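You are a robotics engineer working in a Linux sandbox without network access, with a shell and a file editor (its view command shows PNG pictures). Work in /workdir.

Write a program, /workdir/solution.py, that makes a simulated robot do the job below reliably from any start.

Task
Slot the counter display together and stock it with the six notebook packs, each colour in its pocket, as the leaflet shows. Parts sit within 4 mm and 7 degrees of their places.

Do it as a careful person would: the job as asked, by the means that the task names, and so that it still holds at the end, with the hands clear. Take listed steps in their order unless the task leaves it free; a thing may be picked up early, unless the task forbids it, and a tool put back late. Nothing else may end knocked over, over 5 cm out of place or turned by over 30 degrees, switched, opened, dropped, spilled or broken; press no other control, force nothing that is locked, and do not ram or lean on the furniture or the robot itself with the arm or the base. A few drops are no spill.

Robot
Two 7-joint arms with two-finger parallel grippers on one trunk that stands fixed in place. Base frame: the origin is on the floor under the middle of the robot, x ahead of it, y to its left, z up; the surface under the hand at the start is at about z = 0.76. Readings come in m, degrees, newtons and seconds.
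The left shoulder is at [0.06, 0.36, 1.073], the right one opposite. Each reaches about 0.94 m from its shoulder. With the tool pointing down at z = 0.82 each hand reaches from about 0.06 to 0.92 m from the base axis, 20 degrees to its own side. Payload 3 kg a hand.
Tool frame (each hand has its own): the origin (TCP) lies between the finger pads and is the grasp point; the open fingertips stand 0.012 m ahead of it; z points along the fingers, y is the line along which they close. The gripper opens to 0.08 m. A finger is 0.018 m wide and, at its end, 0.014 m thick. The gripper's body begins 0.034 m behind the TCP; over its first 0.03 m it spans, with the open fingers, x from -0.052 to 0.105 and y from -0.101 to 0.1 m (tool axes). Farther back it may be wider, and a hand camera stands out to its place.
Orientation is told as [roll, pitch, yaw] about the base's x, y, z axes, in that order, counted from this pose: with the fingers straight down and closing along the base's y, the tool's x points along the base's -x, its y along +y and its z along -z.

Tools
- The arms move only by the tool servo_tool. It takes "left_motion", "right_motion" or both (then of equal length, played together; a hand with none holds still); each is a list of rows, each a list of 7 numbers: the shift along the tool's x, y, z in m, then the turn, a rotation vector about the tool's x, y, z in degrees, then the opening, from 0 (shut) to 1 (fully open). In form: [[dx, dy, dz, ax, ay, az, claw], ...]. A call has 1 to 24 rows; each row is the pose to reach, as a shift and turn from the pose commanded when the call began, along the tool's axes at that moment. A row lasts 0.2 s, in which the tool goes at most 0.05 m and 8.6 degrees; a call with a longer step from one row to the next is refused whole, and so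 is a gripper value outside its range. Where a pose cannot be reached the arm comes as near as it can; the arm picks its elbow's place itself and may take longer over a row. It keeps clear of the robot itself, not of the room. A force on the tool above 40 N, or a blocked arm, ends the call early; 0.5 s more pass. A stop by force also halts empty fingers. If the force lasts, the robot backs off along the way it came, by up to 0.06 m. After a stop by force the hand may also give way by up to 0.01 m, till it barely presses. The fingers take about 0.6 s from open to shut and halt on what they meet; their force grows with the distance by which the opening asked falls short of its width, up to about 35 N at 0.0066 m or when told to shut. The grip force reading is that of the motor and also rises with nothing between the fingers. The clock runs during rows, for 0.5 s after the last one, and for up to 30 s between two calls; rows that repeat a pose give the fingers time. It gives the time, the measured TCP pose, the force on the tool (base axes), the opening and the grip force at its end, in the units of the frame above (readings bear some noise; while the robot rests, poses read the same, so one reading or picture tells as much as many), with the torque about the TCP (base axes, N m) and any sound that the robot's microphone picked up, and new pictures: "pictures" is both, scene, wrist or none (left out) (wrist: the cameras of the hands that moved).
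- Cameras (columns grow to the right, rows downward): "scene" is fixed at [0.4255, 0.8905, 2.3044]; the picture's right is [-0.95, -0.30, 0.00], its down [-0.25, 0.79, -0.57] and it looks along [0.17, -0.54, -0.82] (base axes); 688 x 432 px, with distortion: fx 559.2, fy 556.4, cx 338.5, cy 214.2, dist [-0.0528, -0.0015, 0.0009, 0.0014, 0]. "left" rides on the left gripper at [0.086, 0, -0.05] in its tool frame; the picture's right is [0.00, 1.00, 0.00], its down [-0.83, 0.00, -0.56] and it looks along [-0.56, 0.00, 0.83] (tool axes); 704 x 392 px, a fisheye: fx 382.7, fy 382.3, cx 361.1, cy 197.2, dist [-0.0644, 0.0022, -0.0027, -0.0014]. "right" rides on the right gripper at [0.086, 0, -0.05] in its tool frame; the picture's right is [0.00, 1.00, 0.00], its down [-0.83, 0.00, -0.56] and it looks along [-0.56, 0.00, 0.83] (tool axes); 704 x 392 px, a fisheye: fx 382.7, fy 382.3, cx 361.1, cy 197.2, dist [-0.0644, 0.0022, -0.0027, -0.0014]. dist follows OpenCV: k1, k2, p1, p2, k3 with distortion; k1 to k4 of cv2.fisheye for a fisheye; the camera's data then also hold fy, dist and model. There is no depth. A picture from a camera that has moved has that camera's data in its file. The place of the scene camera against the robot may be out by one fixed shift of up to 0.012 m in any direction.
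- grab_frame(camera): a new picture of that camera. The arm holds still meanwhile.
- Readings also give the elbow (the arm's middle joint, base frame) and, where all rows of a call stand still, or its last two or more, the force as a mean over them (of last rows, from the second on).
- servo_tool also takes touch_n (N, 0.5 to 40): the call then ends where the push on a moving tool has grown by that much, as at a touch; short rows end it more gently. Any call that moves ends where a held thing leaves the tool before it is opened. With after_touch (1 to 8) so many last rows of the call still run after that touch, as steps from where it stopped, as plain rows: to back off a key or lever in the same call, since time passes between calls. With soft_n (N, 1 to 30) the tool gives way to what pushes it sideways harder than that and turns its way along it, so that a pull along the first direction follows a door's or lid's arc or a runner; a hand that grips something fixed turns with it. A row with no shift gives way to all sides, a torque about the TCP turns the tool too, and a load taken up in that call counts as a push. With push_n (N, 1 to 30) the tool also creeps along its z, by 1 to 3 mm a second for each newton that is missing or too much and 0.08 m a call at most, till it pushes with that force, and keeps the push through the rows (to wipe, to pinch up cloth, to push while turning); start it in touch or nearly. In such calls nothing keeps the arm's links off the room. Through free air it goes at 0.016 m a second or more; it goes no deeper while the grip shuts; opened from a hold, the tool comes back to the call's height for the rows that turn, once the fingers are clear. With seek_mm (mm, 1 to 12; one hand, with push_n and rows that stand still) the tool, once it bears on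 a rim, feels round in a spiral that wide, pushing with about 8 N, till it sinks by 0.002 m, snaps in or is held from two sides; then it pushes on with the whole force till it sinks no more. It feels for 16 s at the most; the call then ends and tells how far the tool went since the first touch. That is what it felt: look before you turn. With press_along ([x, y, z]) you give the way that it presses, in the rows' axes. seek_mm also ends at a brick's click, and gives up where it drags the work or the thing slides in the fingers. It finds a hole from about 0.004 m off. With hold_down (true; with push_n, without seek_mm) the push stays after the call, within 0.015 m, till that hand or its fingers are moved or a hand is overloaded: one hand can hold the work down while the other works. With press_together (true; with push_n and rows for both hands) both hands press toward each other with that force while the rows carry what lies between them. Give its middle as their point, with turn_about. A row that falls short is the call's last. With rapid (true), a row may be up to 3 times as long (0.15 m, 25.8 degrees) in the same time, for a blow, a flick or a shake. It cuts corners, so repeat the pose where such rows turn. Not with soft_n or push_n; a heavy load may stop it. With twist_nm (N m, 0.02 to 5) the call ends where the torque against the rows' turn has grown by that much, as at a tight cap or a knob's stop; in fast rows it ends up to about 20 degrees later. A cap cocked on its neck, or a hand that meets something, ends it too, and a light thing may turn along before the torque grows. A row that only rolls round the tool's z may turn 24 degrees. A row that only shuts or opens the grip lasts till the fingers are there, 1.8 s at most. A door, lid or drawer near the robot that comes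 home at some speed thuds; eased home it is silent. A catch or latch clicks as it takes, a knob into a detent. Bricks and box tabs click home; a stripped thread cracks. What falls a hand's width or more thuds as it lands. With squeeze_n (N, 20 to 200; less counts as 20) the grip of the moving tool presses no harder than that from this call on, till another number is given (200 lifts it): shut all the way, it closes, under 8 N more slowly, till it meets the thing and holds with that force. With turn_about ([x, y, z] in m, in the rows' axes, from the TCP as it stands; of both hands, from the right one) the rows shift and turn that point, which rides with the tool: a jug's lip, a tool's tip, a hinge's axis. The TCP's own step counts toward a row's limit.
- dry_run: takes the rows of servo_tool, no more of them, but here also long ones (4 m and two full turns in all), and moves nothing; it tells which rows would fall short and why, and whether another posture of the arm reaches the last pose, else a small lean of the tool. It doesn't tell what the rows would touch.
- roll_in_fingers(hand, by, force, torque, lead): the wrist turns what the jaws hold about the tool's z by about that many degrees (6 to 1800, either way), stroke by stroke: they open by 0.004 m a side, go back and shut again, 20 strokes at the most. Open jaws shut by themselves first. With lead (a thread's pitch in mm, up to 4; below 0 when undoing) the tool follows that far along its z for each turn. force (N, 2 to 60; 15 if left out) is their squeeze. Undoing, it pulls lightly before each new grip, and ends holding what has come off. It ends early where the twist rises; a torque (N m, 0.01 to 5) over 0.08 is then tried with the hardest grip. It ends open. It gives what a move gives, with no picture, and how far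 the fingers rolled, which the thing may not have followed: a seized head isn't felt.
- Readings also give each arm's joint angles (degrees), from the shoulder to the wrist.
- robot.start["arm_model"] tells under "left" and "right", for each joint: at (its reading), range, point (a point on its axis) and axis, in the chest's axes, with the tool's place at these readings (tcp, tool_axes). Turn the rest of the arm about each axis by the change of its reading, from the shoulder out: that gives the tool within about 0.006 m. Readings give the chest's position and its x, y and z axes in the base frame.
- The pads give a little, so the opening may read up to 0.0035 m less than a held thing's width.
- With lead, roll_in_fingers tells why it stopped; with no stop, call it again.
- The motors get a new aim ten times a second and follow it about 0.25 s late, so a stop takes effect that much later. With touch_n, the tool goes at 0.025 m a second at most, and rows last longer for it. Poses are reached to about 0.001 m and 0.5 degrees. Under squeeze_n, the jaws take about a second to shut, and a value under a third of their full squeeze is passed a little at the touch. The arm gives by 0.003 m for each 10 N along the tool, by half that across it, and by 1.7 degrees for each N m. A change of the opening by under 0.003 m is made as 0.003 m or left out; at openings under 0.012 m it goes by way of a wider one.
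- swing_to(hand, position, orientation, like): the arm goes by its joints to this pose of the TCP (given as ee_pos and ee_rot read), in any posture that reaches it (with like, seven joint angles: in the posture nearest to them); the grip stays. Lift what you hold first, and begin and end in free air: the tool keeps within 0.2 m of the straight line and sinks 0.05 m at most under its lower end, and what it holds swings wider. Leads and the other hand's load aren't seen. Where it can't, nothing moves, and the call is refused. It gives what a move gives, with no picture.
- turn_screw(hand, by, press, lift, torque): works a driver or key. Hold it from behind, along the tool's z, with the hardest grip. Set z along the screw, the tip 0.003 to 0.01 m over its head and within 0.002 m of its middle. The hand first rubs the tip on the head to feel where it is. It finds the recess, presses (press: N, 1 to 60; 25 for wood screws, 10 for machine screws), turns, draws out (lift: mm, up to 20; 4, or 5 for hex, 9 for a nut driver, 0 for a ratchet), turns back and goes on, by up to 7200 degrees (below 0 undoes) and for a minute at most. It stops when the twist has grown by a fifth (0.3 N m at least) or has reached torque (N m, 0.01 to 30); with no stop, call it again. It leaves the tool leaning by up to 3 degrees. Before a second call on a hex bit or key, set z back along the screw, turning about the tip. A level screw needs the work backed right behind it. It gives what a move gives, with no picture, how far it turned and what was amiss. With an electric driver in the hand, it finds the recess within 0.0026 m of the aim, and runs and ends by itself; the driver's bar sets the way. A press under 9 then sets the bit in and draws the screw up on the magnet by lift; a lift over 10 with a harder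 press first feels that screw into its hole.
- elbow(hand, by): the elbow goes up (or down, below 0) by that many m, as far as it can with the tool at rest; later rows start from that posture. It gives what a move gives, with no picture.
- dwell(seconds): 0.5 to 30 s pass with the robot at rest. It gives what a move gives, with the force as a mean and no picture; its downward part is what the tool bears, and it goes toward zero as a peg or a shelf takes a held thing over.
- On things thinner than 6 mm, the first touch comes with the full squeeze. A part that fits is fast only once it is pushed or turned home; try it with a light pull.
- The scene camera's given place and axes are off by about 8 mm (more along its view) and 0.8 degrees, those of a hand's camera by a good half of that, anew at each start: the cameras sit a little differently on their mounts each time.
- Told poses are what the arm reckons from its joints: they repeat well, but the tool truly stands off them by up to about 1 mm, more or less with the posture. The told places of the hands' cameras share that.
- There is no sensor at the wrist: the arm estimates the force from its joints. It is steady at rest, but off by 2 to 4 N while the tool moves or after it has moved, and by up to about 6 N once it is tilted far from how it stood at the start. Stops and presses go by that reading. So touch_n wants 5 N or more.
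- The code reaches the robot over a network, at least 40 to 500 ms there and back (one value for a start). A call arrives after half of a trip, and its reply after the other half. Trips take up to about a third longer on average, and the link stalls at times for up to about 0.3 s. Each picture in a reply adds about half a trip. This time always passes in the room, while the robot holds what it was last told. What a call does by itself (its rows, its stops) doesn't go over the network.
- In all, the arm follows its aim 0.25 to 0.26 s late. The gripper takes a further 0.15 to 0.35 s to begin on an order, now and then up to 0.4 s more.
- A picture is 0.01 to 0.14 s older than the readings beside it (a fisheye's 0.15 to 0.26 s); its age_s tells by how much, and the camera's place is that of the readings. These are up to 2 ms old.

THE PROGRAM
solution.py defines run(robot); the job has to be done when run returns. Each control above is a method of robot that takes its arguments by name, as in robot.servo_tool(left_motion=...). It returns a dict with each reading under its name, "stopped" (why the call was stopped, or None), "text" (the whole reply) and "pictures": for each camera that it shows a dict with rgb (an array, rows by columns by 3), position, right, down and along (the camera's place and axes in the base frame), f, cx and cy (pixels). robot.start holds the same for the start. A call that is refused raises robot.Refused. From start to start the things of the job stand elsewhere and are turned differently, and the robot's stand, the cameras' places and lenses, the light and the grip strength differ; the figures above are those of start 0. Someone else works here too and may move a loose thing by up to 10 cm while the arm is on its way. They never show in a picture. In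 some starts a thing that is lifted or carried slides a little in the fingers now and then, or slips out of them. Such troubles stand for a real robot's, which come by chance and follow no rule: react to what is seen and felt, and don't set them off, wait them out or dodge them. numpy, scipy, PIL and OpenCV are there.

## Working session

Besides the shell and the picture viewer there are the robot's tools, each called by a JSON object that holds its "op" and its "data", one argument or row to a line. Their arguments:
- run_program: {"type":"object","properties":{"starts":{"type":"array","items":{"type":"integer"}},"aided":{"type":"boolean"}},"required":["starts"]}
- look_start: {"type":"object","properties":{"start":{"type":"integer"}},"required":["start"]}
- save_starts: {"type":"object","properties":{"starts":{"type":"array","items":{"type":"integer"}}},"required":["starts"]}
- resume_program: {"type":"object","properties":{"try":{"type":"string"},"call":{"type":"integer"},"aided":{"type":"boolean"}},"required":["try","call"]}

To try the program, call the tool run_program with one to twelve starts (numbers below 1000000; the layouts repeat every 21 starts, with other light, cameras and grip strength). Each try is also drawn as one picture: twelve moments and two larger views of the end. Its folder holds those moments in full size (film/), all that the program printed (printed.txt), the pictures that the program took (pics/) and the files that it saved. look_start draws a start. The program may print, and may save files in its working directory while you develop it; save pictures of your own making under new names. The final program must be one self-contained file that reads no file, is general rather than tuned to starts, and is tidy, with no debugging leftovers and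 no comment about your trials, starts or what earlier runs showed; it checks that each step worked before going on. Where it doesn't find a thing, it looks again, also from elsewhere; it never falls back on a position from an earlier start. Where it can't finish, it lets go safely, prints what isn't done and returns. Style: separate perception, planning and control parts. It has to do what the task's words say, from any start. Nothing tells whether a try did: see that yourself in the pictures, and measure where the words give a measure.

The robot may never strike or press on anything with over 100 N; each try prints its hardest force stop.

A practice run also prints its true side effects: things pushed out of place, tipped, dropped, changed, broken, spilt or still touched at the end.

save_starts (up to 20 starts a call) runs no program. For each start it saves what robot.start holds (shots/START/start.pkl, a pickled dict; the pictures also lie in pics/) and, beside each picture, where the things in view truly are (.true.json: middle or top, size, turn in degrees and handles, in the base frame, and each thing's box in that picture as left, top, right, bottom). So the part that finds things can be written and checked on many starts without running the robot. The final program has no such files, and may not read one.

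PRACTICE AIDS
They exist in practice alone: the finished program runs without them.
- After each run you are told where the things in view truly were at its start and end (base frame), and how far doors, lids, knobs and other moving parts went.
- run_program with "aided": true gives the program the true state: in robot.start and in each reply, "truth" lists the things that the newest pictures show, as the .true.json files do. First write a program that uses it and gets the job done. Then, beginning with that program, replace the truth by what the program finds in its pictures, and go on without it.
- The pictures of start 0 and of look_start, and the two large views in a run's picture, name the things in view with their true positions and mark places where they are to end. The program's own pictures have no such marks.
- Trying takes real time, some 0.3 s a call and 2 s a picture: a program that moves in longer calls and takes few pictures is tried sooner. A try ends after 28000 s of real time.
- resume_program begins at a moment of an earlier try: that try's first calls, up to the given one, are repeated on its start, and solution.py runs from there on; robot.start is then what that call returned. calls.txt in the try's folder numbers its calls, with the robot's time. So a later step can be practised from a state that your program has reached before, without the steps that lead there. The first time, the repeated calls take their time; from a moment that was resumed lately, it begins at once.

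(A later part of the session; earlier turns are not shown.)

```bash
cd /workdir && sed -n 380,740p src/e_job.py; cat dev/paper.py
```

```text
            plan = plan_carry(plinth, self.site, table.racked) if distance < 0.09 else None
            if plan is None:
                self.drag_plinth()
            else:
                self.carry_plinth(plan)
        raise Trouble("the plinth could not be brought within reach")

    def drag_plinth(self):
        display = self.table.display
        plan = plan_drag(display[0], self.site, self.table.scene(without=display))
        if plan is None:
            raise Trouble("no hand gets at the plinth")
        self.drag(display[0], *plan, 16)

    def carry_plinth(self, plan):
        """Follows a plan that has room among the risers, or else sets them aside for the given one."""
        arms, plinth = self.arms, self.table.display[0]
        grips, places = plan_carry(plinth, self.site, self.table.scene(without=[plinth])) or plan
        if grips is plan[0]:
            hands = [body for grip in grips.values() for place in places for body in hand_bodies(place @ grip, 0)]
            self.clear_away(swept_by(plinth, self.site) + hands)
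        tools = {hand: places[0] @ grip for hand, grip in grips.items()}
        self.hover(tools)
        down = {hand: [raised(tool, lift) for lift in np.linspace(0.045, 0, 10)] for hand, tool in tools.items()}
        if not arms.follow(down, touch_n=10):
            arms.carry_between([np.eye(4)] * 12)
            arms.carry_between([place @ inverse(places[0]) for place in places])
            apart = unit(arms.tool("left")[:3, 3] - arms.tool("right")[:3, 3])
            arms.follow({hand: [pose(apart * SIDE[hand] * 0.008) @ arms.aim[hand]] * 2 for hand in HANDS})
        self.rise_and_see(HANDS, plinth, places[-1])

    def calibrate(self):
        plinth, views = self.table.display[0], []
        for hand in HANDS:
            for bearing, distance in ((0, 0.24), (85, 0.3), (160, 0.24), (60, 0.2)):
                views.append(self.look_at(hand, plinth.middle, (bearing, bearing - 20, bearing + 20),
                                          distances=distance + np.array([0, 0.04, 0.08, 0.14]), slants=((60, 0),)))
        self.locate(plinth, views)
        if self.table.calibrate(views, [self.table.display]) < 0.75:
            raise Trouble("the cameras do not agree on the plinth")
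        self.table.slack = 0.0005

    def fixtures(self, rack):
        """The things round a rack that cannot be set aside."""
        return [body for group in (self.table.display, *self.table.racks) if group is not rack for body in group]

    def slide_rack(self, rack, place):
        """Slides a rack over the table by one of the parts in it."""
        self.clear_away([Body(rack[0].kind, place)])
        hand = self.take(lambda: plan_handle(rack, place, self.table.scene(without=rack)), rack[0].name)
        motion = place @ inverse(rack[0].pose)
        self.arms.follow({hand: leg(hand, self.arms.aim[hand], motion @ self.arms.aim[hand], 0.005, 2)})
        self.let_go(hand)
        self.rise_and_see([hand], rack[0], place)

    def pull_rack(self, rack):
        place = plan_pull(rack, self.homes.setdefault(rack[0], rack[0].pose), self.fixtures(rack))
        if place is not None:
            self.slide_rack(rack, place)

    def return_racks(self):
        """A rack goes back as soon as its far parts are out."""
        for rack in self.table.racks[:2]:
            home = self.homes.get(rack[0], rack[0].pose)
            if rack[1:] and gap_between(rack[0].pose, home)[0] > 0.03 and all_handy(rack, home, self.fixtures(rack)):
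                self.slide_rack(rack, home)

    # ---- Fitting a part

    def goal_for(self, part, step):
        table = self.table
        return Goal(part, table.display[0].pose @ step.place, table.scene(), POCKETED.get(part.kind, 0.0))

    def grasp_for(self, part, step, scene=None):
        return plan_grasp(part, scene or self.table.scene(), self.goal_for(part, step))

    def choose(self, step):
        """The handiest part for the step; of the panels, the foremost."""
        parts = [part for part in self.table.scene(without=self.table.display) if part.name == step.name]
        return min(parts, key=lambda part: (part.kind != "panel" and cost_of(self.grasp_for(part, step)), part.middle[0]))

    def make_handy(self, step):
        """Makes room round a part that has no plain grasp, or draws its rack nearer. The near post
        is the handle of the stand, and so it waits till the far one is in reach."""
        table, part = self.table, step.part
        group = table.group_of(part)
        for wanted in group[1:] if part.kind == "post" else [part]:
            if self.grasp_for(wanted, step) is None:
                grasp = self.grasp_for(wanted, step, [*table.display, *table.racked])
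                if grasp is None and group in table.racks:
                    self.pull_rack(group)
                else:
                    self.clear_away(hand_bodies(wanted.pose @ grasp.grip, FULL_OPENING) if group in table.racks else [])

    def height_over(self, hand, place):
        """How high the held part is over that place on the plinth."""
        return (self.arms.tool(hand) - self.table.display[0].pose @ place @ self.held[hand].grip)[2, 3]

    def carry_over(self, hand, place, lift):
        return self.table.display[0].pose @ raised(place, lift) @ self.held[hand].grip

    def measure_hold(self, hand, watcher):
        """Measures how the part sits in the fingers and where the display stands, from the holding
        hand's view and the other's."""
        hold, views, tool = self.held[hand], [self.view(hand), watcher], self.arms.tool(hand)
        hold.part.pose = tool @ inverse(hold.flat_grip)
        self.locate(self.table.display[0], views, 0.004)
        if not self.table.measure_held(views, hold.part, tool):
            raise Trouble(f"the {hold.part.name} is not to be seen in the fingers")
        hold.grip = inverse(hold.part.pose) @ tool

    def align(self, hand, place, lift):
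        """Brings the held part that high over its place, till the pictures show it there."""
        part = self.held[hand].part
        foot = np.outer((-0.5, 0.5), part.shape.size * EX)
        for _ in range(3):
            self.measure_hold(hand, self.view(OTHER[hand]))
            goal = self.table.display[0].pose @ raised(place, lift)
            miss = np.abs(apply(goal, foot) - apply(part.pose, foot))[:, :2].max()
            self.arms.settle(hand, goal @ self.held[hand].grip, apply(inverse(self.held[hand].grip), foot[1]))
            if miss < 0.0012:
                return

    def insert(self, hand, place):
        """Brings the held part into its place, as far down as the fingers have room. Returns how
        far it has yet to slide."""
        table, hold = self.table, self.held[hand]
        part, plinth = hold.part, table.display[0]
        entering = entering_pose(part.kind, place, hand)
        low = lift_for([Body(part.kind, np.eye(4))], plinth.pose @ entering, table.display, 0.004) + 0.003 * (part.kind == "post")
        high = low + 0.04
        self.go(hand, self.carry_over(hand, entering, high))
        bearings = {"panel": (70, 55, 85), "post": (100, 115, 85)}.get(part.kind, (45, 30, 60))
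        watcher = self.look_at(OTHER[hand], apply(plinth.pose @ entering, (0, 0, low + 0.02)), bearings)
        for attempt, offset in enumerate(OFFSETS):
            self.measure_hold(hand, self.view(OTHER[hand]) if attempt else watcher)
            self.arms.straight(hand, self.carry_over(hand, entering, max(low, self.height_over(hand, entering))))
            descent = leg(hand, self.arms.aim[hand], self.carry_over(hand, entering, low), 0.0033)
            if self.arms.follow({hand: descent}, touch_n=8):
                if part.kind == "post":
                    self.note_length(hand, entering)
            else:
                self.align(hand, pose(offset) @ entering, low)
                drop = max(lift_for(hand_movers(opening), self.carry_over(hand, place, 0), table.display, 0.0015)
                           for opening in (hold.width, hold.gape))
                if drop > POCKETED.get(part.kind, 0.0) + GUIDED.get(part.kind, 0.004):
                    raise Trouble(f"the {part.name} has slid in the fingers")
                if part.kind == "panel":
                    self.slot_in(hand, entering, place)
                elif part.kind == "post":
                    self.plug_in(hand, entering, place)
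                elif part.kind in POCKETED:
                    self.slide_in(hand, place, drop, offset)
                else:
                    self.work_in(hand, place, drop)
                upset = part.kind == "header" and self.posts_upset([self.view(hand), self.view(OTHER[hand])])
                if not upset and self.height_over(hand, place) < max(drop + 0.003, SEATED):
                    return drop
            self.arms.straight(hand, raised(self.arms.aim[hand], high - self.height_over(hand, entering)), 0.01)
            if part.kind == "header" and self.leaning_posts():
                raise Trouble("a post leans")
        raise Trouble(f"the {part.name} does not go in")

    def work_in(self, hand, place, drop):
        """Lowers the held part into its place. Where it catches, it is wiggled under a light push."""
        part = self.held[hand].part
        for _ in range(4):
            height = self.height_over(hand, place)
            self.lower(hand, height - (drop or -0.0035), 8, [height - NOTCH_ENTRY] * (part.kind in BOARD_HEIGHT))
            height = self.height_over(hand, place)
            if height < max(drop + 0.003, SEATED):
                return
            self.arms.wiggle(hand, raised(self.table.display[0].pose @ place, height), 0.002)
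            if not max(drop + 0.003, SEATED) < self.height_over(hand, place) < height - 0.002:
                return

    def slide_in(self, hand, place, drop, offset):
        """A pocket's back wall is higher than its front: the part keeps off that wall till it is
        past its top, and then goes down close along it."""
        arms = self.arms
        if self.lower(hand, min(0.011, self.height_over(hand, place) - drop)) < 0.002:
            shift = self.table.display[0].pose[:3, :3] @ (0.002 * EY - offset)
            arms.follow({hand: [pose(shift) @ arms.aim[hand]] * 2})
            if self.height_over(hand, place) > drop + 0.001:
                self.work_in(hand, place, drop)

    def slot_in(self, hand, entering, place):
        """A panel's back corner finds the slot first; then its foot follows and is levelled."""
        arms, across = self.arms, self.table.display[0].pose[:3, 0]
        grip, deep = self.held[hand].grip, SLOT_DEPTH - 0.012
        for width in (0, 0.003, 0.0045):
            if self.height_over(hand, entering) > deep + 0.003:
                if width:
                    sweep = [across * width * share - 0.001 * EZ for share in np.sin(np.linspace(0, 2 * np.pi, 21))]
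                    arms.follow({hand: [pose(shift) @ arms.aim[hand] for shift in sweep]})
                self.lower(hand, self.height_over(hand, entering) - deep, 6)
        if self.height_over(hand, entering) <= deep + 0.003:
            level = arms.aim[hand] @ inverse(entering @ grip) @ place @ grip
            arms.follow({hand: leg(hand, arms.aim[hand], level, 0.002, 0.8)})
            self.lower(hand, self.height_over(hand, place) + 0.0035)

    def note_length(self, hand, entering):
        """A leaning post that touches the rim of its hole shows how far it reaches out of the
        fingers. Returns by how much that was misjudged."""
        hold, error = self.held[hand], self.height_over(hand, entering) - (SLOT_DEPTH - 0.0015)
        hold.grip = raised(hold.grip, error)
        return abs(error)

    def plug_in(self, hand, entering, place):
        """A post's lowest corner dips into the hole and is led into that corner of it; then the
        post is set upright and goes down."""
        arms, way = self.arms, self.table.display[0].pose[:3, :3] @ post_corner(hand)
        if self.lower(hand, self.height_over(hand, entering) - 0.012, 6) > 0.001:
            if self.note_length(hand, entering) > 0.006:
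                return
            slope = np.tan(np.radians(POST_LEAN))
            shifts = np.outer(np.linspace(0, POST_INSET + 0.0035, 8), way - slope * EZ) + 0.0003 * EZ
            arms.follow({hand: [pose(shift) @ arms.aim[hand] for shift in shifts]})
            if self.lower(hand, self.height_over(hand, entering) - 0.0125, 6) > 0.0015:
                return
        upright = self.carry_over(hand, place, self.height_over(hand, entering))
        arms.follow({hand: leg(hand, arms.aim[hand], upright, 0.005, 1.2)})
        self.lower(hand, self.height_over(hand, place) + 0.0035)

    def release(self, hand, place, drop):
        """Lets the part go in its place. Where it has a way to slide yet, the fingers guide it."""
        hold = self.held[hand]
        hold.part.pose = self.table.display[0].pose @ place
        self.table.display.append(hold.part)
        if drop:
            self.arms.set_opening(hand, hold.width + 0.003)
        self.let_go(hand)
        self.arms.set_opening(hand, FULL_OPENING)

    def check(self, step, views):
        """Measures where the step's part has come to stand on the display."""
        self.locate(self.table.display[0], views, 0.004)
        if not (self.table.measure_fitted(views, step.part) and self.table.sits(step.part, step.place)):
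            self.table.lose(step.part)
            raise Trouble(f"the {step.name} does not sit in its place")

    def leaning_posts(self):
        return [step for step in self.steps if step.name == "post" and step.part in self.table.display and leans(step.part)]

    def posts_upset(self, views):
        """Measures the posts afresh. Tells whether one of them leans."""
        for post in self.table.display:
            if post.kind == "post":
                self.table.measure_fitted(views, post)
        return bool(self.leaning_posts())

    def true_up(self, step):
        """Sets a leaning post upright between the fingers, without gripping it."""
        arms, table, post = self.arms, self.table, step.part
        place = table.display[0].pose @ step.place
        for hand in self.held:
            self.rest(hand)
        grasp = plan_true_up(post, place, table.scene(without=[post]), [hand for hand in HANDS if hand not in self.held])
        if grasp is None:
            raise Trouble("no hand gets at the leaning post")
        hand, tool = grasp.hand, place @ grasp.grip
        self.go(hand, backed_off(tool, STAND_OFF))
        arms.set_opening(hand, grasp.gape)
        if not arms.probe(hand, np.outer(cautious_steps(STAND_OFF, [STAND_OFF]), tool[:3, 2])):
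            for opening in (POST_SIDE + 0.008, POST_SIDE + 0.002, grasp.gape):
                arms.set_opening(hand, opening)
            post.pose = max((place @ turn for turn in turns_of(post)), key=lambda turned: np.sum(turned * post.pose))
        arms.straight(hand, backed_off(tool, STAND_OFF), 0.012)
        self.check(step, [self.look_at(hand, post.middle + 0.05 * EZ, (bearing, bearing - 15, bearing + 15))
                          for bearing in (100, 15)])

    def fit(self, step):
        if step not in self.steps_left():
            return
        for hand in HANDS:
            if self.arms.wound_up(hand) and hand not in self.held:
                self.rest(hand)
        for leaning in self.leaning_posts():
            self.true_up(leaning)
        if self.leaning_posts():
            raise Trouble("a post leans")
        if step.part is None:
            step.part = self.choose(step)
        if not self.held:
            self.make_handy(step)
        hand, place = self.pick(step.part, self.goal_for(step.part, step))
        place = inverse(self.table.display[0].pose) @ place
        self.release(hand, place, self.insert(hand, place))
        self.check(step, [self.view(hand), self.view(OTHER[hand])])

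    # ---- The whole job

    def steps_left(self):
        return [step for step in self.steps if step.part not in self.table.display]

    def recover(self, afresh):
        """Brings hands and beliefs back in order after a step that went wrong; afresh, also the postures."""
        table = self.table
        self.free_hands()
        for hand in HANDS:
            if afresh and hand not in self.held:
                self.rest(hand, afresh)
        for hand, hold in list(self.held.items()):
            if hold.part not in [step.part for step in self.steps]:
                self.put_aside(hand)
        for part in list(table.lost):
            steps = [step for step in self.steps_left() if step.name == part.name]
            part.homes += [table.display[0].pose @ step.place for step in steps]
            self.search_for(part)
            for step in steps:
                if table.sits(part, step.place):
                    for other in steps:
                        other.part = part if other is step else None
                    table.remove(part)
                    table.display.append(part)

    def persist(self, action, *arguments):
        """Does one thing, with fresh attempts where it goes wrong."""
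        fell_short = False
        for attempt in range(ATTEMPTS):
            try:
                if attempt:
                    self.recover(fell_short)
                return action(*arguments)
            except Trouble as trouble:
                if attempt == ATTEMPTS - 1:
                    raise
                print(f"Trying again: {trouble}.")
                fell_short = isinstance(trouble, FellShort)

    def work(self):
        for action in (self.survey, self.bring_plinth, self.calibrate):
            self.persist(action)
        while self.steps_left():
            self.persist(self.fit, self.steps_left()[0])
            self.persist(self.return_racks)

    def finish(self):
        """Puts down what is still held, and takes the hands clear."""
        with suppress(Trouble):
            self.free_hands()
        for hand in HANDS:
            with suppress(Trouble):
                if hand in self.held:
                    self.put_aside(hand)
                self.rest(hand)


def run(robot):
    job = Job(robot)
    try:
        job.work()
        print("The display is built and stocked.")
    except Trouble as trouble:
        print(f"Giving up: {trouble}. Not in place: {', '.join(step.name for step in job.steps_left())}.")
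    job.finish()
# kinematic dry run of the whole job with perfect perception
exec(open('/workdir/dev/lib.py').read())
LAY=pickle.load(open('/workdir/dev/layouts.pkl','rb'))
for s,p in {0:(.8946,-.356,-87),1:(.970,-.366,-99),9:(.933,-.388,-115),6:(.90,-.40,-110),15:(.93,-.40,-80),19:(.91,-.43,-100)}.items(): LAY[s]['post stand']=pose((*p[:2],.76),p[2])
class Fake:
    class Refused(Exception): pass
    def __init__(s,st):
        s.start=st; s.T={h:pose(st[h+'_ee_pos'])@DOWN for h in HANDS}; s.w={h:.08 for h in HANDS}; s.n=0; s.rows=0; s.pics=0; s.worst=(1,''); s.grab={}
    def servo_tool(s,**kw):
        s.n+=1
        for h in HANDS:
            rows=kw.get(h+'_motion')
            if rows:
                P=[s.T[h]]+[s.T[h]@step_pose(r[:6]) for r in rows]; s.rows+=len(rows)
                for a,b in zip(P,P[1:]):
                    d,an=gap_between(a,b); assert d<=.05 and an<=8.6,(d,an)
                    W=Wrist(h,b)
                    for bad,tag in ((W.stretch>.7145,'REACH'),(abs(W.twist)>162,'TWIST'),(tilt_of(b)>25 and not (W.bend<145 and W.roll<min(140,6*W.bend)),'BEND')):
                        if bad and log[-1:]!=[tag]: log.append(tag)
                s.T[h]=rigid(P[-1]); s.w[h]=rows[-1][6]*.08
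                if h in s.grab: s.w[h]=max(s.w[h],s.grab[h])
                if h in job.held: s.w[h]=max(s.w[h],job.held[h].width)
        if s.n>12:
            c=clearance(hand_movers(.08),inverse(s.T['right'])@s.T['left'],hand_movers(.08))[0]
            if c<.02: log.append('HANDS%.0f'%(c*1e3))
        out={'stopped':None}
        for h in HANDS:
            out.update({h+'_ee_pos':s.T[h][:3,3],h+'_ee_rot':Rotation.from_matrix((s.T[h]@DOWN)[:3,:3]).as_euler('xyz',degrees=True),h+'_gripper_width':s.w[h],h+'_contact_force':[0,0,10],h+'_joint angles':[0]*7})
        return out
def view(self,hand): fake.pics+=1; return None
Handling.view=view
def read(self,views):
    for g in [self.display,*self.racks]: place_bodies(g,L[g[0].kind])
    self.loose=[[Body(*r)] for r in L['risers']]
    for p,c in zip(self.racks[1][1:],['red','purple','pink','blue','orange','green']): p.name=c+' pack'
Table.read=read; Table.calibrate=lambda *a:1; Table.confirm=Table.measure_part=Table.measure_held=Table.measure_offered=lambda *a,**k:True
co=Handling.close_on
def close_on(self,g):
    part=g.part; fake.grab={g.hand:g.width}; r=co(self,g); fake.grab={}
    pt=tilt_of(part.pose@g.grip); cam=apply(g.grip,CAMERA_IN_TOOL)
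    log.append(f"{part.name.replace(' ','')[:6]}:{g.hand[0]}{g.grip[0,3]*1e3:.0f}d{g.depth*1e3:.0f}"+(f"p{pt:.0f}{'u' if cam[2]>g.grip[2,3]+.045 else 'd'}" if pt>1 else '')+(f"c{g.cost:.1f}" if g.cost>1.5 or part.kind=='post' else ''))
    return r
Handling.close_on=close_on
pr=Job.slide_rack
def pull(self,r,g): log.append('S%.0f/%.0f['%(gap_between(g,r[0].pose)[0]*1e3,gap_between(g,r[0].pose)[1])); pr(self,r,g); log.append(']')
Job.slide_rack=pull
dp=Handling.drag
def drag(self,g,h,t,n): log.append('d%s%d'%(h[0],len(t))); dp(self,g,h,t,n)
Handling.drag=drag
lo=Handling.lower
Handling.lower=lambda self,h,d,*a: (lo(self,h,d,*a)+(0.004 if d==0.012 else 0))
pt=plan_turn
def plan_turn(*a):
    r=pt(*a); log.append('turn%.0f'%turn_to(r[1][0],r[1][-1]) if r else 'NOTURN'); return r
nu=Handling.nudge
def nudge(self,r): b=r.pose; k=nu(self,r); log.append('NUDGE%.0f'%(gap_between(b,r.pose)[0]*1e3)); return k
Handling.nudge=nudge
ho=Handling.hand_over
def hand_over(self,*a): log.append('OVER'); ho(self,*a)
Handling.hand_over=hand_over
rl=Job.release
def release(self,h,p,d):
    if d: log.append('v%.0f'%(d*1e3))
    rl(self,h,p,d)
Job.release=release
ro=route
def route(*a):
    p,r=ro(*a)
    if r<.001: log.append('room%.0f'%(r*1e3))
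    return p,r
ATTEMPTS=1
def setup(s):
    global L,fake,job,log
    L=LAY[s]; fake=Fake(pickle.load(open(f'/workdir/shots/{s}/start.pkl','rb'))); job=Job(fake); log=[]
if __name__=='__main__':
  for s in map(int,sys.argv[1:]):
    setup(s); t=time.time()
    try: job.work(); job.finish()
    except Trouble as e: log.append('TROUBLE '+str(e))
    print(s,job.site[:2,3],' '.join(log),f'| {fake.n} calls {fake.pics} pics {time.time()-t:.0f}s',flush=True)
```

```bash
cd /workdir && cat src/b_perception.py
```

```text
# ======================================================================================
# PERCEPTION
# ======================================================================================

WORK_AREA = ((0.33, 1.08), (-0.68, 0.68))

# How a thing on the table is first spotted: a colour, the heights at which it shows, its blur,
# where on the thing it is, the thing's possible turns, and how far off the spot may be.
ANY_TURN, HALF_TURN, FACING = range(0, 360, 30), range(0, 180, 30), range(-150, -29, 30)
CLUES = {
    "plinth": ("wood", [0.026], 0.045, (0, 0), ANY_TURN, 0.045),
    "board rack": ("navy", [0.09, 0.12], 0.025, (0, 0.06), FACING, 0.06),
    "pack rack": ("cover", [0.1, 0.13], 0.05, (0, 0), FACING, 0.07),
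    "post stand": ("wood", [0.15, 0.18, 0.21, 0.24], 0.004, (0.04, 0), ANY_TURN, 0.025),
    "low riser": ("wood", [0.025], 0.012, (0, 0), HALF_TURN, 0.03),
    "tall riser": ("wood", [0.045], 0.012, (0, 0), HALF_TURN, 0.03),
}


def spread_out(image, blur):
    size = 2 * int(blur) + 1
    return cv2.GaussianBlur(cv2.dilate(image, np.ones((size, size))), (0, 0), blur * 0.7)


def direction_bins(normals):
    """Which of a view's edge maps goes with each direction across an edge."""
    return np.rint(np.arctan2(normals[..., 1], normals[..., 0]) * (View.BINS / np.pi)).astype(np.int32) % View.BINS


class View:
    """One picture of a hand's fisheye camera, with that camera's place."""

    BINS = 8

    def __init__(self, picture, hand, mount, tools, openings):
        self.hand, self.rgb = hand, np.asarray(picture["rgb"])
        axes = np.array([picture["right"], picture["down"], picture["along"]], float).T
        self.told = np.eye(4)
        self.told[:3, :3] = Rotation.from_matrix(axes).as_matrix()
        self.told[:3, 3] = picture["position"]
        self.pose = self.told @ mount
        self.focus = np.array([picture["f"], picture.get("fy", picture["f"])], np.float32)
        self.centre = np.array([picture["cx"], picture["cy"]], np.float32)
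        self.dist = [float(k) for k in picture["dist"][:4]]
        self.limit = np.array(self.rgb.shape[1::-1]) - 1
        self.hands = [body for h in HANDS for body in hand_bodies(tools[h], openings[h])
                      if h != hand or body.kind == "fingers"]
        self.image = np.sqrt(cv2.GaussianBlur(self.rgb.astype(np.float32), (0, 0), 0.7) + 12) * 20
        self.maps = {}

    def project(self, points):
        return self.project_local(apply(inverse(self.pose), points))

    def project_local(self, local):
        radius = np.hypot(local[..., 0], local[..., 1]) + 1e-9
        angle = np.minimum(np.arctan2(radius, local[..., 2]), 1.4)
        a, (k1, k2, k3, k4) = angle * angle, self.dist
        scale = angle * (1 + a * (k1 + a * (k2 + a * (k3 + a * k4)))) / radius
        return local[..., :2] * scale[..., None] * self.focus + self.centre

    def shows(self, pixels, border=5):
        inside = np.all((pixels >= border) & (pixels <= self.limit - border), axis=-1)
        return inside & (np.linalg.norm(pixels - self.centre, axis=-1) < 0.97 * self.focus[0])

    def read(self, image, pixels, *layer):
        """The image's values at the nearest pixels. Maps of bytes stand for values from 0 to 1."""
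        at = np.clip(pixels + 0.5, 0, self.limit).astype(np.int32)
        values = image[(*layer, at[..., 1], at[..., 0])]
        return values * np.float32(1 / 255) if image.dtype == np.uint8 else values

    def chroma(self):
        if "chroma" not in self.maps:
            smooth = cv2.GaussianBlur(self.rgb.astype(np.float32), (0, 0), 1.0) + 2
            sample = smooth[::6, ::6].reshape(-1, 3)
            tint = np.abs(sample / sample.mean(1, keepdims=True) - 1).max(1)
            grey = sample[(tint < 0.13) & (sample[:, 1] > 70)]
            white = np.median(grey, 0) if len(grey) > 100 else np.array([175.0, 180.0, 172.0])
            red, green, blue = cv2.split(smooth / white.astype(np.float32))
            total = red + green + blue
            self.maps["chroma"] = ((red - green) / total, (blue - green) / total, total / 3)
        return self.maps["chroma"]

    def colour_map(self, colour, blur=0.0):
        """How much each pixel has that colour, from 0 to 1."""
        if (colour, blur) not in self.maps:
            if blur:
                result = cv2.GaussianBlur(self.colour_map(colour), (0, 0), blur)
            else:
                a, b, light = self.chroma()
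                if colour == "cover":
                    result = np.max([self.colour_map(c) for row in POCKETS for c in row], axis=0)
                else:
                    a0, b0 = COLOURS[colour]
                    width = 0.045 + 0.2 * np.hypot(a0, b0)
                    result = 1 / (1 + (((a - a0) ** 2 + (b - b0) ** 2) / np.float32(width ** 2)) ** 3)
                    floor = {"white": 0.3, "wood": 0.12}.get(colour, 0.04)
                    result = (255 * result * np.clip(light / floor - 0.5, 0, 1)).astype(np.uint8)
                result[[0, -1]], result[:, [0, -1]] = 0, 0
            self.maps[colour, blur] = result
        return self.maps[colour, blur]

    def edge_maps(self, blur=0.0):
        """For each direction across an edge, how much of such an edge each pixel shows."""
        if ("edges", blur) not in self.maps:
            if blur:
                result = [spread_out(layer, blur) for layer in self.edge_maps()]
            else:
                gx, gy = (cv2.Sobel(self.image, cv2.CV_32F, *d, scale=0.125) for d in ((1, 0), (0, 1)))
                xx, xy, yy = (cv2.GaussianBlur((p * q).sum(2), (0, 0), 0.7)
                              for p, q in ((gx, gx), (gx, gy), (gy, gy)))
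                result = []
                for angle in np.arange(self.BINS) * 2 * np.pi / self.BINS:
                    across = (xx - yy) * np.float32(np.cos(angle)) + xy * np.float32(2 * np.sin(angle))
                    across = np.sqrt(np.maximum(across - 0.4 * (xx + yy), 0))
                    result.append((255 * across / (across + 5)).astype(np.uint8))
            result = np.array(result)
            result[:, [0, -1]], result[:, :, [0, -1]] = 0, 0
            self.maps["edges", blur] = result
        return self.maps["edges", blur]


def free_share(eye, points, body, margin):
    """How much of the way from the eye to each point is free of the body, grown by the margin."""
    to_local = inverse(body.pose)
    start = apply(to_local, eye)
    ray = apply(to_local, points) - start
    ray = 1 / np.where(np.abs(ray) < 1e-9, 1e-9, ray)

    def entry(lows, highs, rays):
        one, two = (lows - margin - start) * rays[:, None], (highs + margin - start) * rays[:, None]
        enter, leave = np.minimum(one, two).max(2), np.maximum(one, two).min(2)
        return np.where((enter < leave) & (enter < 1) & (leave > 0), enter, 1).min(1)

    lows, highs = body.shape.lows, body.shape.highs
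    shares = entry(lows.min(0)[None], highs.max(0)[None], ray)
    crossing = shares < 1
    if len(lows) > 1 and crossing.any():
        shares[crossing] = entry(lows, highs, ray[crossing])
    return shares


def hidden(eye, points, body, margin):
    return free_share(eye, points, body, margin) < 1


def in_sight(view, points, others, own=None):
    keep = view.shows(view.project(points))
    for body in [*view.hands, *others]:
        if keep.any():
            margin = -0.0003 if body is own else 0.002 if body in view.hands else 0.0007
            keep[keep] = ~hidden(view.pose[:3, 3], points[keep], body, margin)
    return keep


class Outline:
    """The points on a body's edges that a view should show."""

    def __init__(self, view, body, scene, most=400):
        self.view, self.body = view, body
        edges = body.shape.edges
        eye = apply(inverse(body.pose), view.pose[:3, 3])
        facing = np.einsum("nkj,nj->nk", edges[:, (2, 4)], eye - edges[:, 0]) > 0
        edges, facing = edges[facing.any(1)], facing[facing.any(1)]
        keep = in_sight(view, apply(body.pose, edges[:, 0]), {*scene, body}, body)
        edges, facing = edges[keep], facing[keep]
        pixels, along, *across = (view.project(apply(body.pose, edges[:, 0] + offset)) for offset in
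                                  (0, edges[:, 1] * 1e-3, edges[:, 3] * 0.1, edges[:, 5] * 0.1))
        normals = unit(along - pixels)[:, ::-1] * (1, -1)
        breadth = np.stack([((p - pixels) * normals).sum(1) * 10 for p in across], 1)
        rim = ~facing.all(1)
        inward = np.where(facing[:, 0], breadth[:, 0], breadth[:, 1])
        normals[inward > 0] *= -1
        keep = (rim | (np.abs(breadth).min(1) > 3.5)) & (np.linalg.norm(along - pixels, axis=1) > 0.25)
        keep = np.flatnonzero(keep)
        if len(keep) > most:
            keep = keep[np.linspace(0, len(keep) - 1, most).astype(int)]
        self.local, self.directions = edges[keep, 0], edges[keep, 1]
        self.normals, self.rim = normals[keep], rim[keep]

    def __len__(self):
        return len(self.local)

    @property
    def points(self):
        return apply(self.body.pose, self.local)

    def match(self, reach):
        """Looks across the edge for it: the pixels found, and how clear each is."""
        view, normals = self.view, self.normals
        pixels = view.project(self.points)
        offsets = np.arange(-reach - 1, reach + 1.01, 0.5)
        line = pixels[:, None] + offsets[:, None] * normals[:, None]
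        profile = 0
        for side in (-1.5, 0, 1.5):
            at = (line + side * normals[:, None, ::-1] * (1, -1)).astype(np.float32)
            profile = profile + cv2.remap(view.image, at[..., 0], at[..., 1], cv2.INTER_CUBIC,
                                          borderMode=cv2.BORDER_REPLICATE) / 3
        slope = np.linalg.norm(profile[:, 2:] - profile[:, :-2], axis=2)
        before, at, after = slope[:, :-2], slope[:, 1:-1], slope[:, 2:]
        offsets, line = offsets[2:-2], line[:, 2:-2]
        merit = np.where((at >= before) & (at > after), at / (at + 10), 0)
        merit = merit * np.exp(-(offsets / reach) ** 2)
        if self.body.colour != "white":
            colour, out = view.colour_map(self.body.colour), 2 * normals[:, None]
            contrast = view.read(colour, line - out) - view.read(colour, line + out)
            merit = merit * np.where(self.rim[:, None], 1 + 0.8 * contrast, 1)
        pick = np.arange(len(self)), merit.argmax(1)
        bend = np.minimum(before[pick] - 2 * at[pick] + after[pick], -1e-6)
        offset = offsets[pick[1]] + np.clip(0.25 * (before[pick] - after[pick]) / bend, -0.5, 0.5)
        clear = np.where(merit[pick] > 0, np.clip((at[pick] - 2.5) / 7, 0, 1), 0)
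        return pixels + offset[:, None] * normals, clear

    def edginess(self, pixels, blur=0.0):
        """How much of an edge that runs the expected way the picture shows at those pixels."""
        return self.view.read(self.view.edge_maps(blur), pixels, direction_bins(self.normals))

    def borne_out(self):
        found, _ = self.match(2.5)
        miss = np.linalg.norm(found - self.view.project(self.points), axis=1)
        return (miss < 1.3) & (self.edginess(found) > 0.25)


def outlines(views, bodies, scene, most=400):
    found = (Outline(view, body, scene, most) for view in views for body in bodies)
    return [outline for outline in found if len(outline)]


def support(views, bodies, scene):
    """The share of the expected edge points that the pictures bear out."""
    good = total = 0
    for outline in outlines(views, bodies, scene):
        good, total = good + outline.borne_out().sum(), total + len(outline)
    return good / (total + 5)


def search(views, bodies, scene, frame, spans, budget=4000, finest=1.5):
    """Moves the bodies as one, within +-spans along and about the frame's axes, to where
    edges and colours fit best. Returns the score of that fit."""
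    lines = outlines(views, bodies, scene, max(30, 240 // len(bodies)))
    if sum(map(len, lines)) < 10:
        return 0.0
    spans, to_frame = np.asarray(spans, float), inverse(frame)
    axes = np.flatnonzero(spans)

    def pixels_of(line, steps):
        to_camera = (inverse(line.view.pose) @ frame @ step_pose(steps) @ to_frame).astype(np.float32)
        local = line.points.astype(np.float32) @ to_camera[:, :3, :3].transpose(0, 2, 1)
        return line.view.project_local(local + to_camera[:, None, :3, 3])

    def score(steps, grain):
        total, blur = np.zeros(len(steps)), grain / 2 if grain > 2 else 0.0
        for line in lines:
            view, pixels = line.view, pixels_of(line, steps)
            total += line.edginess(pixels, blur).sum(1)
            if line.body.colour != "white" or line.body.kind == "pack":
                name = "cover" if line.body.kind == "pack" else line.body.colour
                colour, out = view.colour_map(name, blur), max(2, 0.7 * grain) * line.normals[line.rim]
                inside = view.read(colour, pixels[:, line.rim] - out)
                outside = view.read(colour, pixels[:, line.rim] + out)
                total += (inside - 0.7 * outside).sum(1) * (0.3 if name == "cover" else 0.8)
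        return total / (sum(map(len, lines)) + 15)

    probe = np.vstack([np.zeros(6), np.diag(spans * 0.01)[axes]])
    moved = np.concatenate([((p[1:] - p[0]) * line.normals).sum(2) for line in lines
                            for p in [pixels_of(line, probe)]], axis=1)
    range_px = np.percentile(np.abs(moved), 85, axis=1) * 100
    grain = finest
    while np.prod(2 * np.ceil(range_px / grain) + 1) > budget:
        grain *= 2
    counts = np.maximum(np.ceil(range_px / grain), 1).astype(int)
    stride = spans[axes] / counts

    def grid(ranges):
        steps = np.zeros((int(np.prod([len(r) for r in ranges])), 6))
        steps[:, axes] = np.array(list(itertools.product(*ranges))) * stride
        return steps

    steps = grid([range(-n, n + 1) for n in counts])
    while True:
        scores = score(steps, grain)
        best = np.argsort(-scores)[:24]
        if grain <= finest:
            break
        grain, stride = grain / 2, stride / 2
        steps = (steps[best, None] + grid([(-1, 0, 1)] * len(axes))).reshape(-1, 6)
        steps = np.unique(steps.round(7), axis=0)
    move_bodies(bodies, frame @ step_pose(steps[best[0]]) @ to_frame)
    return float(scores[best[0]])


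class Freedom:
    """Six unknowns of a fit: bodies move together in a frame, or views each in their own.
    The spread says how far along and about each axis they are expected to move."""

    def __init__(self, members, spread, frame=None):
        self.members, self.frame, self.moved = list(members), frame, np.zeros(6)
        self.spread = np.maximum(np.asarray(spread, float), [1e-6] * 3 + [1e-4] * 3)

    def slopes(self, line, points, gradient):
        """How the points' distances across their edges change with the six unknowns."""
        if line.body in self.members:
            frame, sign = self.frame, 1
        elif line.view in self.members:
            frame, sign = line.view.pose, -1
        else:
            return np.zeros((len(points), 6))
        turning = np.cross(points - frame[:3, 3], gradient) * np.pi / 180
        return sign * np.hstack([gradient @ frame[:3, :3], turning @ frame[:3, :3]])

    def move(self, step):
        self.moved += step
        if self.frame is None:
            for view in self.members:
                view.pose = view.pose @ step_pose(step)
        else:
            move_bodies(self.members, self.frame @ step_pose(step) @ inverse(self.frame))
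            self.frame = rigid(self.frame @ step_pose(step))


def refine(views, bodies, scene, freedoms, reaches=(4, 2.5, 2)):
    """Robust least squares on the distances between expected and seen edges.
    Returns the spread that is left in each freedom's unknowns."""
    spread = np.concatenate([freedom.spread for freedom in freedoms])
    normal = np.eye(len(spread))
    for reach in reaches:
        lines = outlines(views, bodies, scene)
        matches = [line.match(reach) for line in lines]
        for _ in range(3):
            normal = np.eye(len(spread))
            pull = -np.concatenate([freedom.moved for freedom in freedoms]) / spread
            for line, (found, clear) in zip(lines, matches):
                points = line.points
                pixels = line.view.project(points + np.vstack([np.zeros(3), np.eye(3) * 1e-5])[:, None])
                gradient = ((pixels[1:] - pixels[0]) * line.normals).sum(2).T * 1e5
                miss = ((found - pixels[0]) * line.normals).sum(1)
                slopes = np.hstack([f.slopes(line, points, gradient) for f in freedoms]) * spread
                weight = clear / (1 + (miss / (0.3 * reach)) ** 2)
                normal += slopes.T @ (slopes * weight[:, None])
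                pull += slopes.T @ (weight * miss)
            step = np.linalg.solve(normal, pull) * spread
            for freedom, part in zip(freedoms, step.reshape(-1, 6)):
                freedom.move(part)
    return (np.sqrt(np.diag(np.linalg.inv(normal))) * spread).reshape(-1, 6)


def fit_near(views, part, beside, scene, frame, spans, freedoms):
    """Refines a part, with the bodies beside it, from where it should be and from the best place
    within the spans. The second has to fit clearly better. Returns the support of the chosen fit."""
    movable = [part, *beside, *views]
    start, fits = [thing.pose for thing in movable], []
    for searching in (False, True):
        for thing, place in zip(movable, start):
            thing.pose = place
        if searching:
            search(views, [part], scene, frame, spans, budget=2500)
        refine(views, [part, *beside], scene, freedoms())
        fits.append((support(views, [part], scene) + 0.06 * (not searching), [thing.pose for thing in movable]))
    fit, places = max(fits, key=lambda result: result[0])
    for thing, place in zip(movable, places):
        thing.pose = place
    return fit


def on_table(bodies, shift=0.02, turn=10.0):
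    """The freedom of bodies that stand on the table with the first of them."""
    return Freedom(bodies, [shift, shift, 0, 0, 0, turn], pose(bodies[0].middle))


def unsteady(views, shift=0.0005, turn=0.1):
    """The freedoms of cameras that truly stand a little off their told places."""
    return [Freedom([view], [shift] * 3 + [turn] * 3) for view in views]


def colour_peaks(views, colour, heights, blur, scene, most):
    """Places on the table over which the views show that colour at those heights."""
    cell = 0.005
    x, y = np.meshgrid(np.arange(*WORK_AREA[0], cell), np.arange(*WORK_AREA[1], cell), indexing="ij")
    total, count = np.zeros(x.size), np.zeros(x.size)
    for view, height in itertools.product(views, heights):
        points = np.stack([x.ravel(), y.ravel(), np.full(x.size, TABLE_Z + height)], -1)
        seen = in_sight(view, points, [])
        shown = seen * view.read(view.colour_map(colour), view.project(points))
        lit = np.flatnonzero(shown > 0.1)
        beyond = view.pose[:3, 3] + 1.5 * unit(points[lit] - view.pose[:3, 3])
        for body in scene:
            explained = lit[hidden(view.pose[:3, 3], beyond, body, 0.004)]
            seen[explained], shown[explained] = False, 0
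        total, count = total + shown, count + seen
    level = total / np.maximum(count, 0.5 + len(heights) / 2)
    level = cv2.GaussianBlur(level.reshape(x.shape), (0, 0), blur / cell)
    peaks = []
    while len(peaks) < most and level.max() > 0.12:
        at = np.unravel_index(level.argmax(), level.shape)
        peaks.append(np.array([x[at], y[at], TABLE_Z]))
        level[np.hypot(x - x[at], y - y[at]) < 0.02 + 2 * blur] = 0
    return peaks


def hunt(views, bodies, scene, starts, shift, turn):
    """Tries the first body, with the others on it, near each start pose and leaves it at the best."""
    def search_from(start, spans, **options):
        place_bodies(bodies, start)
        return search(views, bodies, [*scene, *bodies], start, spans, **options), bodies[0].pose

    found = [search_from(start, [shift, shift, 0, 0, 0, turn], budget=600, finest=5.0) for start in starts]
    found.sort(key=lambda result: -result[0])
    found = [search_from(start, [0.01, 0.01, 0, 0, 0, 5], budget=600) for _, start in found[:5]]
    if not found:
        return 0.0
    score, best = max(found, key=lambda result: result[0])
    place_bodies(bodies, best)
    refine(views, bodies, [*scene, *bodies], [on_table(bodies), *unsteady(views, 0.001, 0.2)])
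    return score


def find(views, bodies, scene):
    """Looks for a thing that stands on the table, with what it holds, by its colour and then by
    its edges. Tells how well it fits."""
    colour, heights, blur, offset, yaws, shift = CLUES[bodies[0].kind]
    peaks = colour_peaks(views, colour, heights, blur, scene, 3)
    starts = [pose(peak, yaw) @ pose(-np.array([*offset, 0])) for peak in peaks for yaw in yaws]
    return hunt(views, bodies, scene, starts, shift, 15)


def find_loose(views, kinds, scene):
    """The best fitting loose thing of one of these kinds that is not yet part of the scene."""
    found = [(find(views, [body], scene), body) for body in (Body(kind, np.eye(4)) for kind in sorted(kinds))]
    found = [(score, body) for score, body in found if support(views, [body], scene) > 0.55]
    return max(found, key=lambda result: result[0])[1] if found else None


def pack_colours(views, packs, scene):
    """The colour of each pack's front cover; each colour is given once."""
    names = [name for row in POCKETS for name in row]
    cover = np.array([[x, -0.0152, z] for x in np.linspace(-0.03, 0.035, 9) for z in np.linspace(0.05, 0.138, 12)])
    misfit = np.ones((len(packs), len(names)))
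    for row, pack in enumerate(packs):
        points, tints = apply(pack.pose, cover), []
        for view in views:
            pixels = view.project(points[in_sight(view, points, scene, pack)])
            tints.extend(np.transpose([view.read(channel, pixels) for channel in view.chroma()[:2]]))
        if tints:
            misfit[row] = np.linalg.norm(np.median(tints, 0) - [COLOURS[name] for name in names], axis=1)
    _, columns = linear_sum_assignment(misfit ** 2)
    return [names[column] for column in columns]
```

```bash
cd /workdir && cat dev/sub.py dev/ev.sh dev/L.sh dev/pp.sh build.py; cat dev/lib.py; nproc; ls runs | tail -20
```

```text
T='/workdir/src/bc_table.py'
A,B,S,C,D,J=['/workdir/src/'+n+'.py' for n in ('a_model','b_perception','bb_search','c_planning','d_control','e_job')]
def sub(f, a, b):
    s=open(f).read(); assert s.count(a)==1, (f,a,s.count(a)); open(f,'w').write(s.replace(a,b))
def between(f, a, b, new):
    s=open(f).read(); assert s.count(a)==1,(a,s.count(a)); i=s.index(a); j=s.index(b,i) if b else len(s); open(f,'w').write(s[:i]+new+s[j:])
# usage: ev.sh RUNPREFIX [width]  -> notable events of each start
for d in /workdir/runs/$1_*; do echo "## $(basename $d)"; grep -E "RECOVER|SLIP|FAIL|EXC|Error|Trouble:|limit|again|False|nudge|end;|DEV|GAVE|LOST|FOUND" $d/log.txt | sed 's/  */ /g; s/servo_tool //; s/the commanded pose is now the measured one//' | cut -c1-${2:-170}; done
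# usage: L.sh RUN START from to [width]
awk -v a=$3 -v b=$4 '{n=substr($0,2,4)+0} n>=a && n<=b' /workdir/runs/$1_start$2/log.txt | sed 's/  */ /g; s/servo_tool //; s/touch_n/t/; s/(the readings are from after the stop)//' | cut -c1-${5:-200}
cd /workdir/dev
F='s/panel:l57d40/P/g; s/lowris/lr/g; s/tallri/tr/g; s/ calls.*pics//; s/priceb/b1/; s/lowboa/b2/; s/highbo/b3/; s/tallbo/b4/; s/header/H/g; s/bluepa/k1/; s/orange/k2/; s/redpac/k3/; s/greenp/k4/; s/pinkpa/k5/; s/purple/k6/'
(python paper.py 0 1 2 3 4 5 6 7 8 9 > /tmp/p1 2>&1 &  python paper.py 10 11 12 13 14 15 16 17 18 19 >/tmp/p2 2>&1; wait); cat /tmp/p1 /tmp/p2 | sed -e "$F" | cut -c1-560
#!/usr/bin/env python3
"""build.py final | build.py [key=value ...] [state=runs/.../state_xxx.pkl]"""
import sys, glob, base64, zlib, re
src = ''.join(open(f).read() for f in sorted(glob.glob('/workdir/src/[a-e]*_*.py')))
if sys.argv[1:] != ['final']:
    cfg = {}; exp = ''
    for a in sys.argv[1:]:
        k, v = a.split('=')
        if k == 'state':
            cfg['state'] = base64.b64encode(zlib.compress(open(v, 'rb').read())).decode()
            cfg['call'] = int(re.search(r'state_(\d+)', v).group(1)); cfg['skip'] = re.search(r'state_\d+_(survey|bring_plinth|calibrate|fit|lost)', v).group(1).replace('lost', 'fit'); print('resume at call', cfg['call'])
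        elif k == 'exp': exp = open(v).read()
        else: cfg[k] = eval(v)
    src += open('/workdir/dev/tail.py').read().replace('__HOOKS__', open('/workdir/dev/hooks.py').read()).replace('__CFG__', repr(cfg)) + exp
compile(src, 'solution.py', 'exec')
open('/workdir/solution.py', 'w').write(src)
print(len(src.splitlines()), 'lines')
import sys, pickle, time, glob
import numpy as np
np.set_printoptions(precision=4,suppress=True,linewidth=200)
src="".join(open(f).read() for f in sorted(glob.glob("/workdir/src/[a-e]*_*.py")))
exec(compile(src,'solution','exec'))
def mkview(p,mount=np.eye(4)):
    T=np.eye(4); T[:3,3],T[:3,:3]=p['ee']; far=pose((0,0,5))
    h=p['hand']; o='left' if h=='right' else 'right'
    return View(p,h,mount,{h:T,o:far},{h:p['width'],o:0.08})
def overlay(view,bodies,scene,sc=2,crop=None,match=True):
    im=cv2.resize(np.ascontiguousarray(view.rgb[:,:,::-1]),None,fx=sc,fy=sc,interpolation=cv2.INTER_CUBIC)
    for l in outlines([view],bodies,scene,2000):
        px=view.project(l.points); ok=l.borne_out()
        for (u,v),o in zip(px,ok):
            cv2.circle(im,(int(((u+.5)*sc-.5)*16),int(((v+.5)*sc-.5)*16)),14,(0,255,0) if o else (255,0,255),-1,cv2.LINE_AA,4)
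    return np.ascontiguousarray(im[::-1,::-1])
def mosaic(ims,nc,fn='/workdir/v/a.png'):
    ims=list(ims)
    while len(ims)%nc: ims.append(ims[0]*0)
    cv2.imwrite(fn,np.vstack([np.hstack(ims[i:i+nc]) for i in range(0,len(ims),nc)]))
def at(kind,contents,place):
    g=loaded(kind,contents); place_bodies(g,place); return g
import json, os
_CAM=np.eye(4); _CAM[:3,:3]=np.array([[0,1,0],[-0.829,0,-0.559],[-0.559,0,0.829]]).T; _CAM[:3,3]=[0.086,0,-0.05]; _CAM=rigid(_CAM)
class _U(pickle.Unpickler):
    def persistent_load(s,i): return SHAPES[i[1:]] if i[0]=='S' else None if i=='R' else globals()[i[1:]]
def rundir(run): return sorted(glob.glob(f'/workdir/runs/{run}*'))[0]
def load_state(run,call):
    fs=sorted(glob.glob(rundir(run)+'/state_*.pkl')); f=[x for x in fs if int(os.path.basename(x)[6:10])<=call][-1]
    return _U(open(f,'rb')).load()
def picfile(run,call):
    d=rundir(run)
    files=sorted((f for f in glob.glob(d+'/pics/*.png') if not os.path.basename(f).startswith('000_')),key=lambda f:int(os.path.basename(f).split('_')[0]))
    grabs=[int(l.split()[0]) for l in open(d+'/calls.txt') if 'grab_frame' in l]
    return files[-len(grabs):][int(np.argmin([abs(g-call) for g in grabs]))]
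def view_of(run,call,mounts,width=0.08):
    f=picfile(run,call); p=json.load(open(f[:-4]+'.json')); p['rgb']=cv2.imread(f)[:,:,::-1].copy()
    h='left' if 'left' in os.path.basename(f) else 'right'; T=np.eye(4); T[:3,:3]=np.array([p['right'],p['down'],p['along']]).T; T[:3,3]=p['position']
    return View(p,h,mounts[h],{h:rigid(T)@inverse(_CAM),OTHER[h]:pose((0,0,5))},{h:width,OTHER[h]:0.08})
def fmt(T):
    e=Rotation.from_matrix(T[:3,:3]).as_euler('xyz',degrees=True); return '(%.1f %.1f %.1f | %.2f %.2f %.2f)'%(*(T[:3,3]*1e3),*e)
def dd(a,b):
    s=pose_step(inverse(a)@b); return '(%.2f %.2f %.2f | %.2f %.2f %.2f)'%(*(s[:3]*1e3),*s[3:])
def grabs(run,a,b): return [int(l.split()[0]) for l in open(rundir(run)+'/calls.txt') if 'grab_frame' in l and a<int(l.split()[0])<=b]
def stages(run): return [(int(os.path.basename(f)[6:10]),os.path.basename(f)[11:-4]) for f in sorted(glob.glob(rundir(run)+'/state_*.pkl'))]
2
026_start5
026_start6
026_start7
026_start9
027_start15
027_start16
027_start18
027_start19
027_start20
027_start22
027_start28
027_start33
028_start21
028_start23
028_start24
028_start25
028_start26
028_start27
028_start29
028_start30
```

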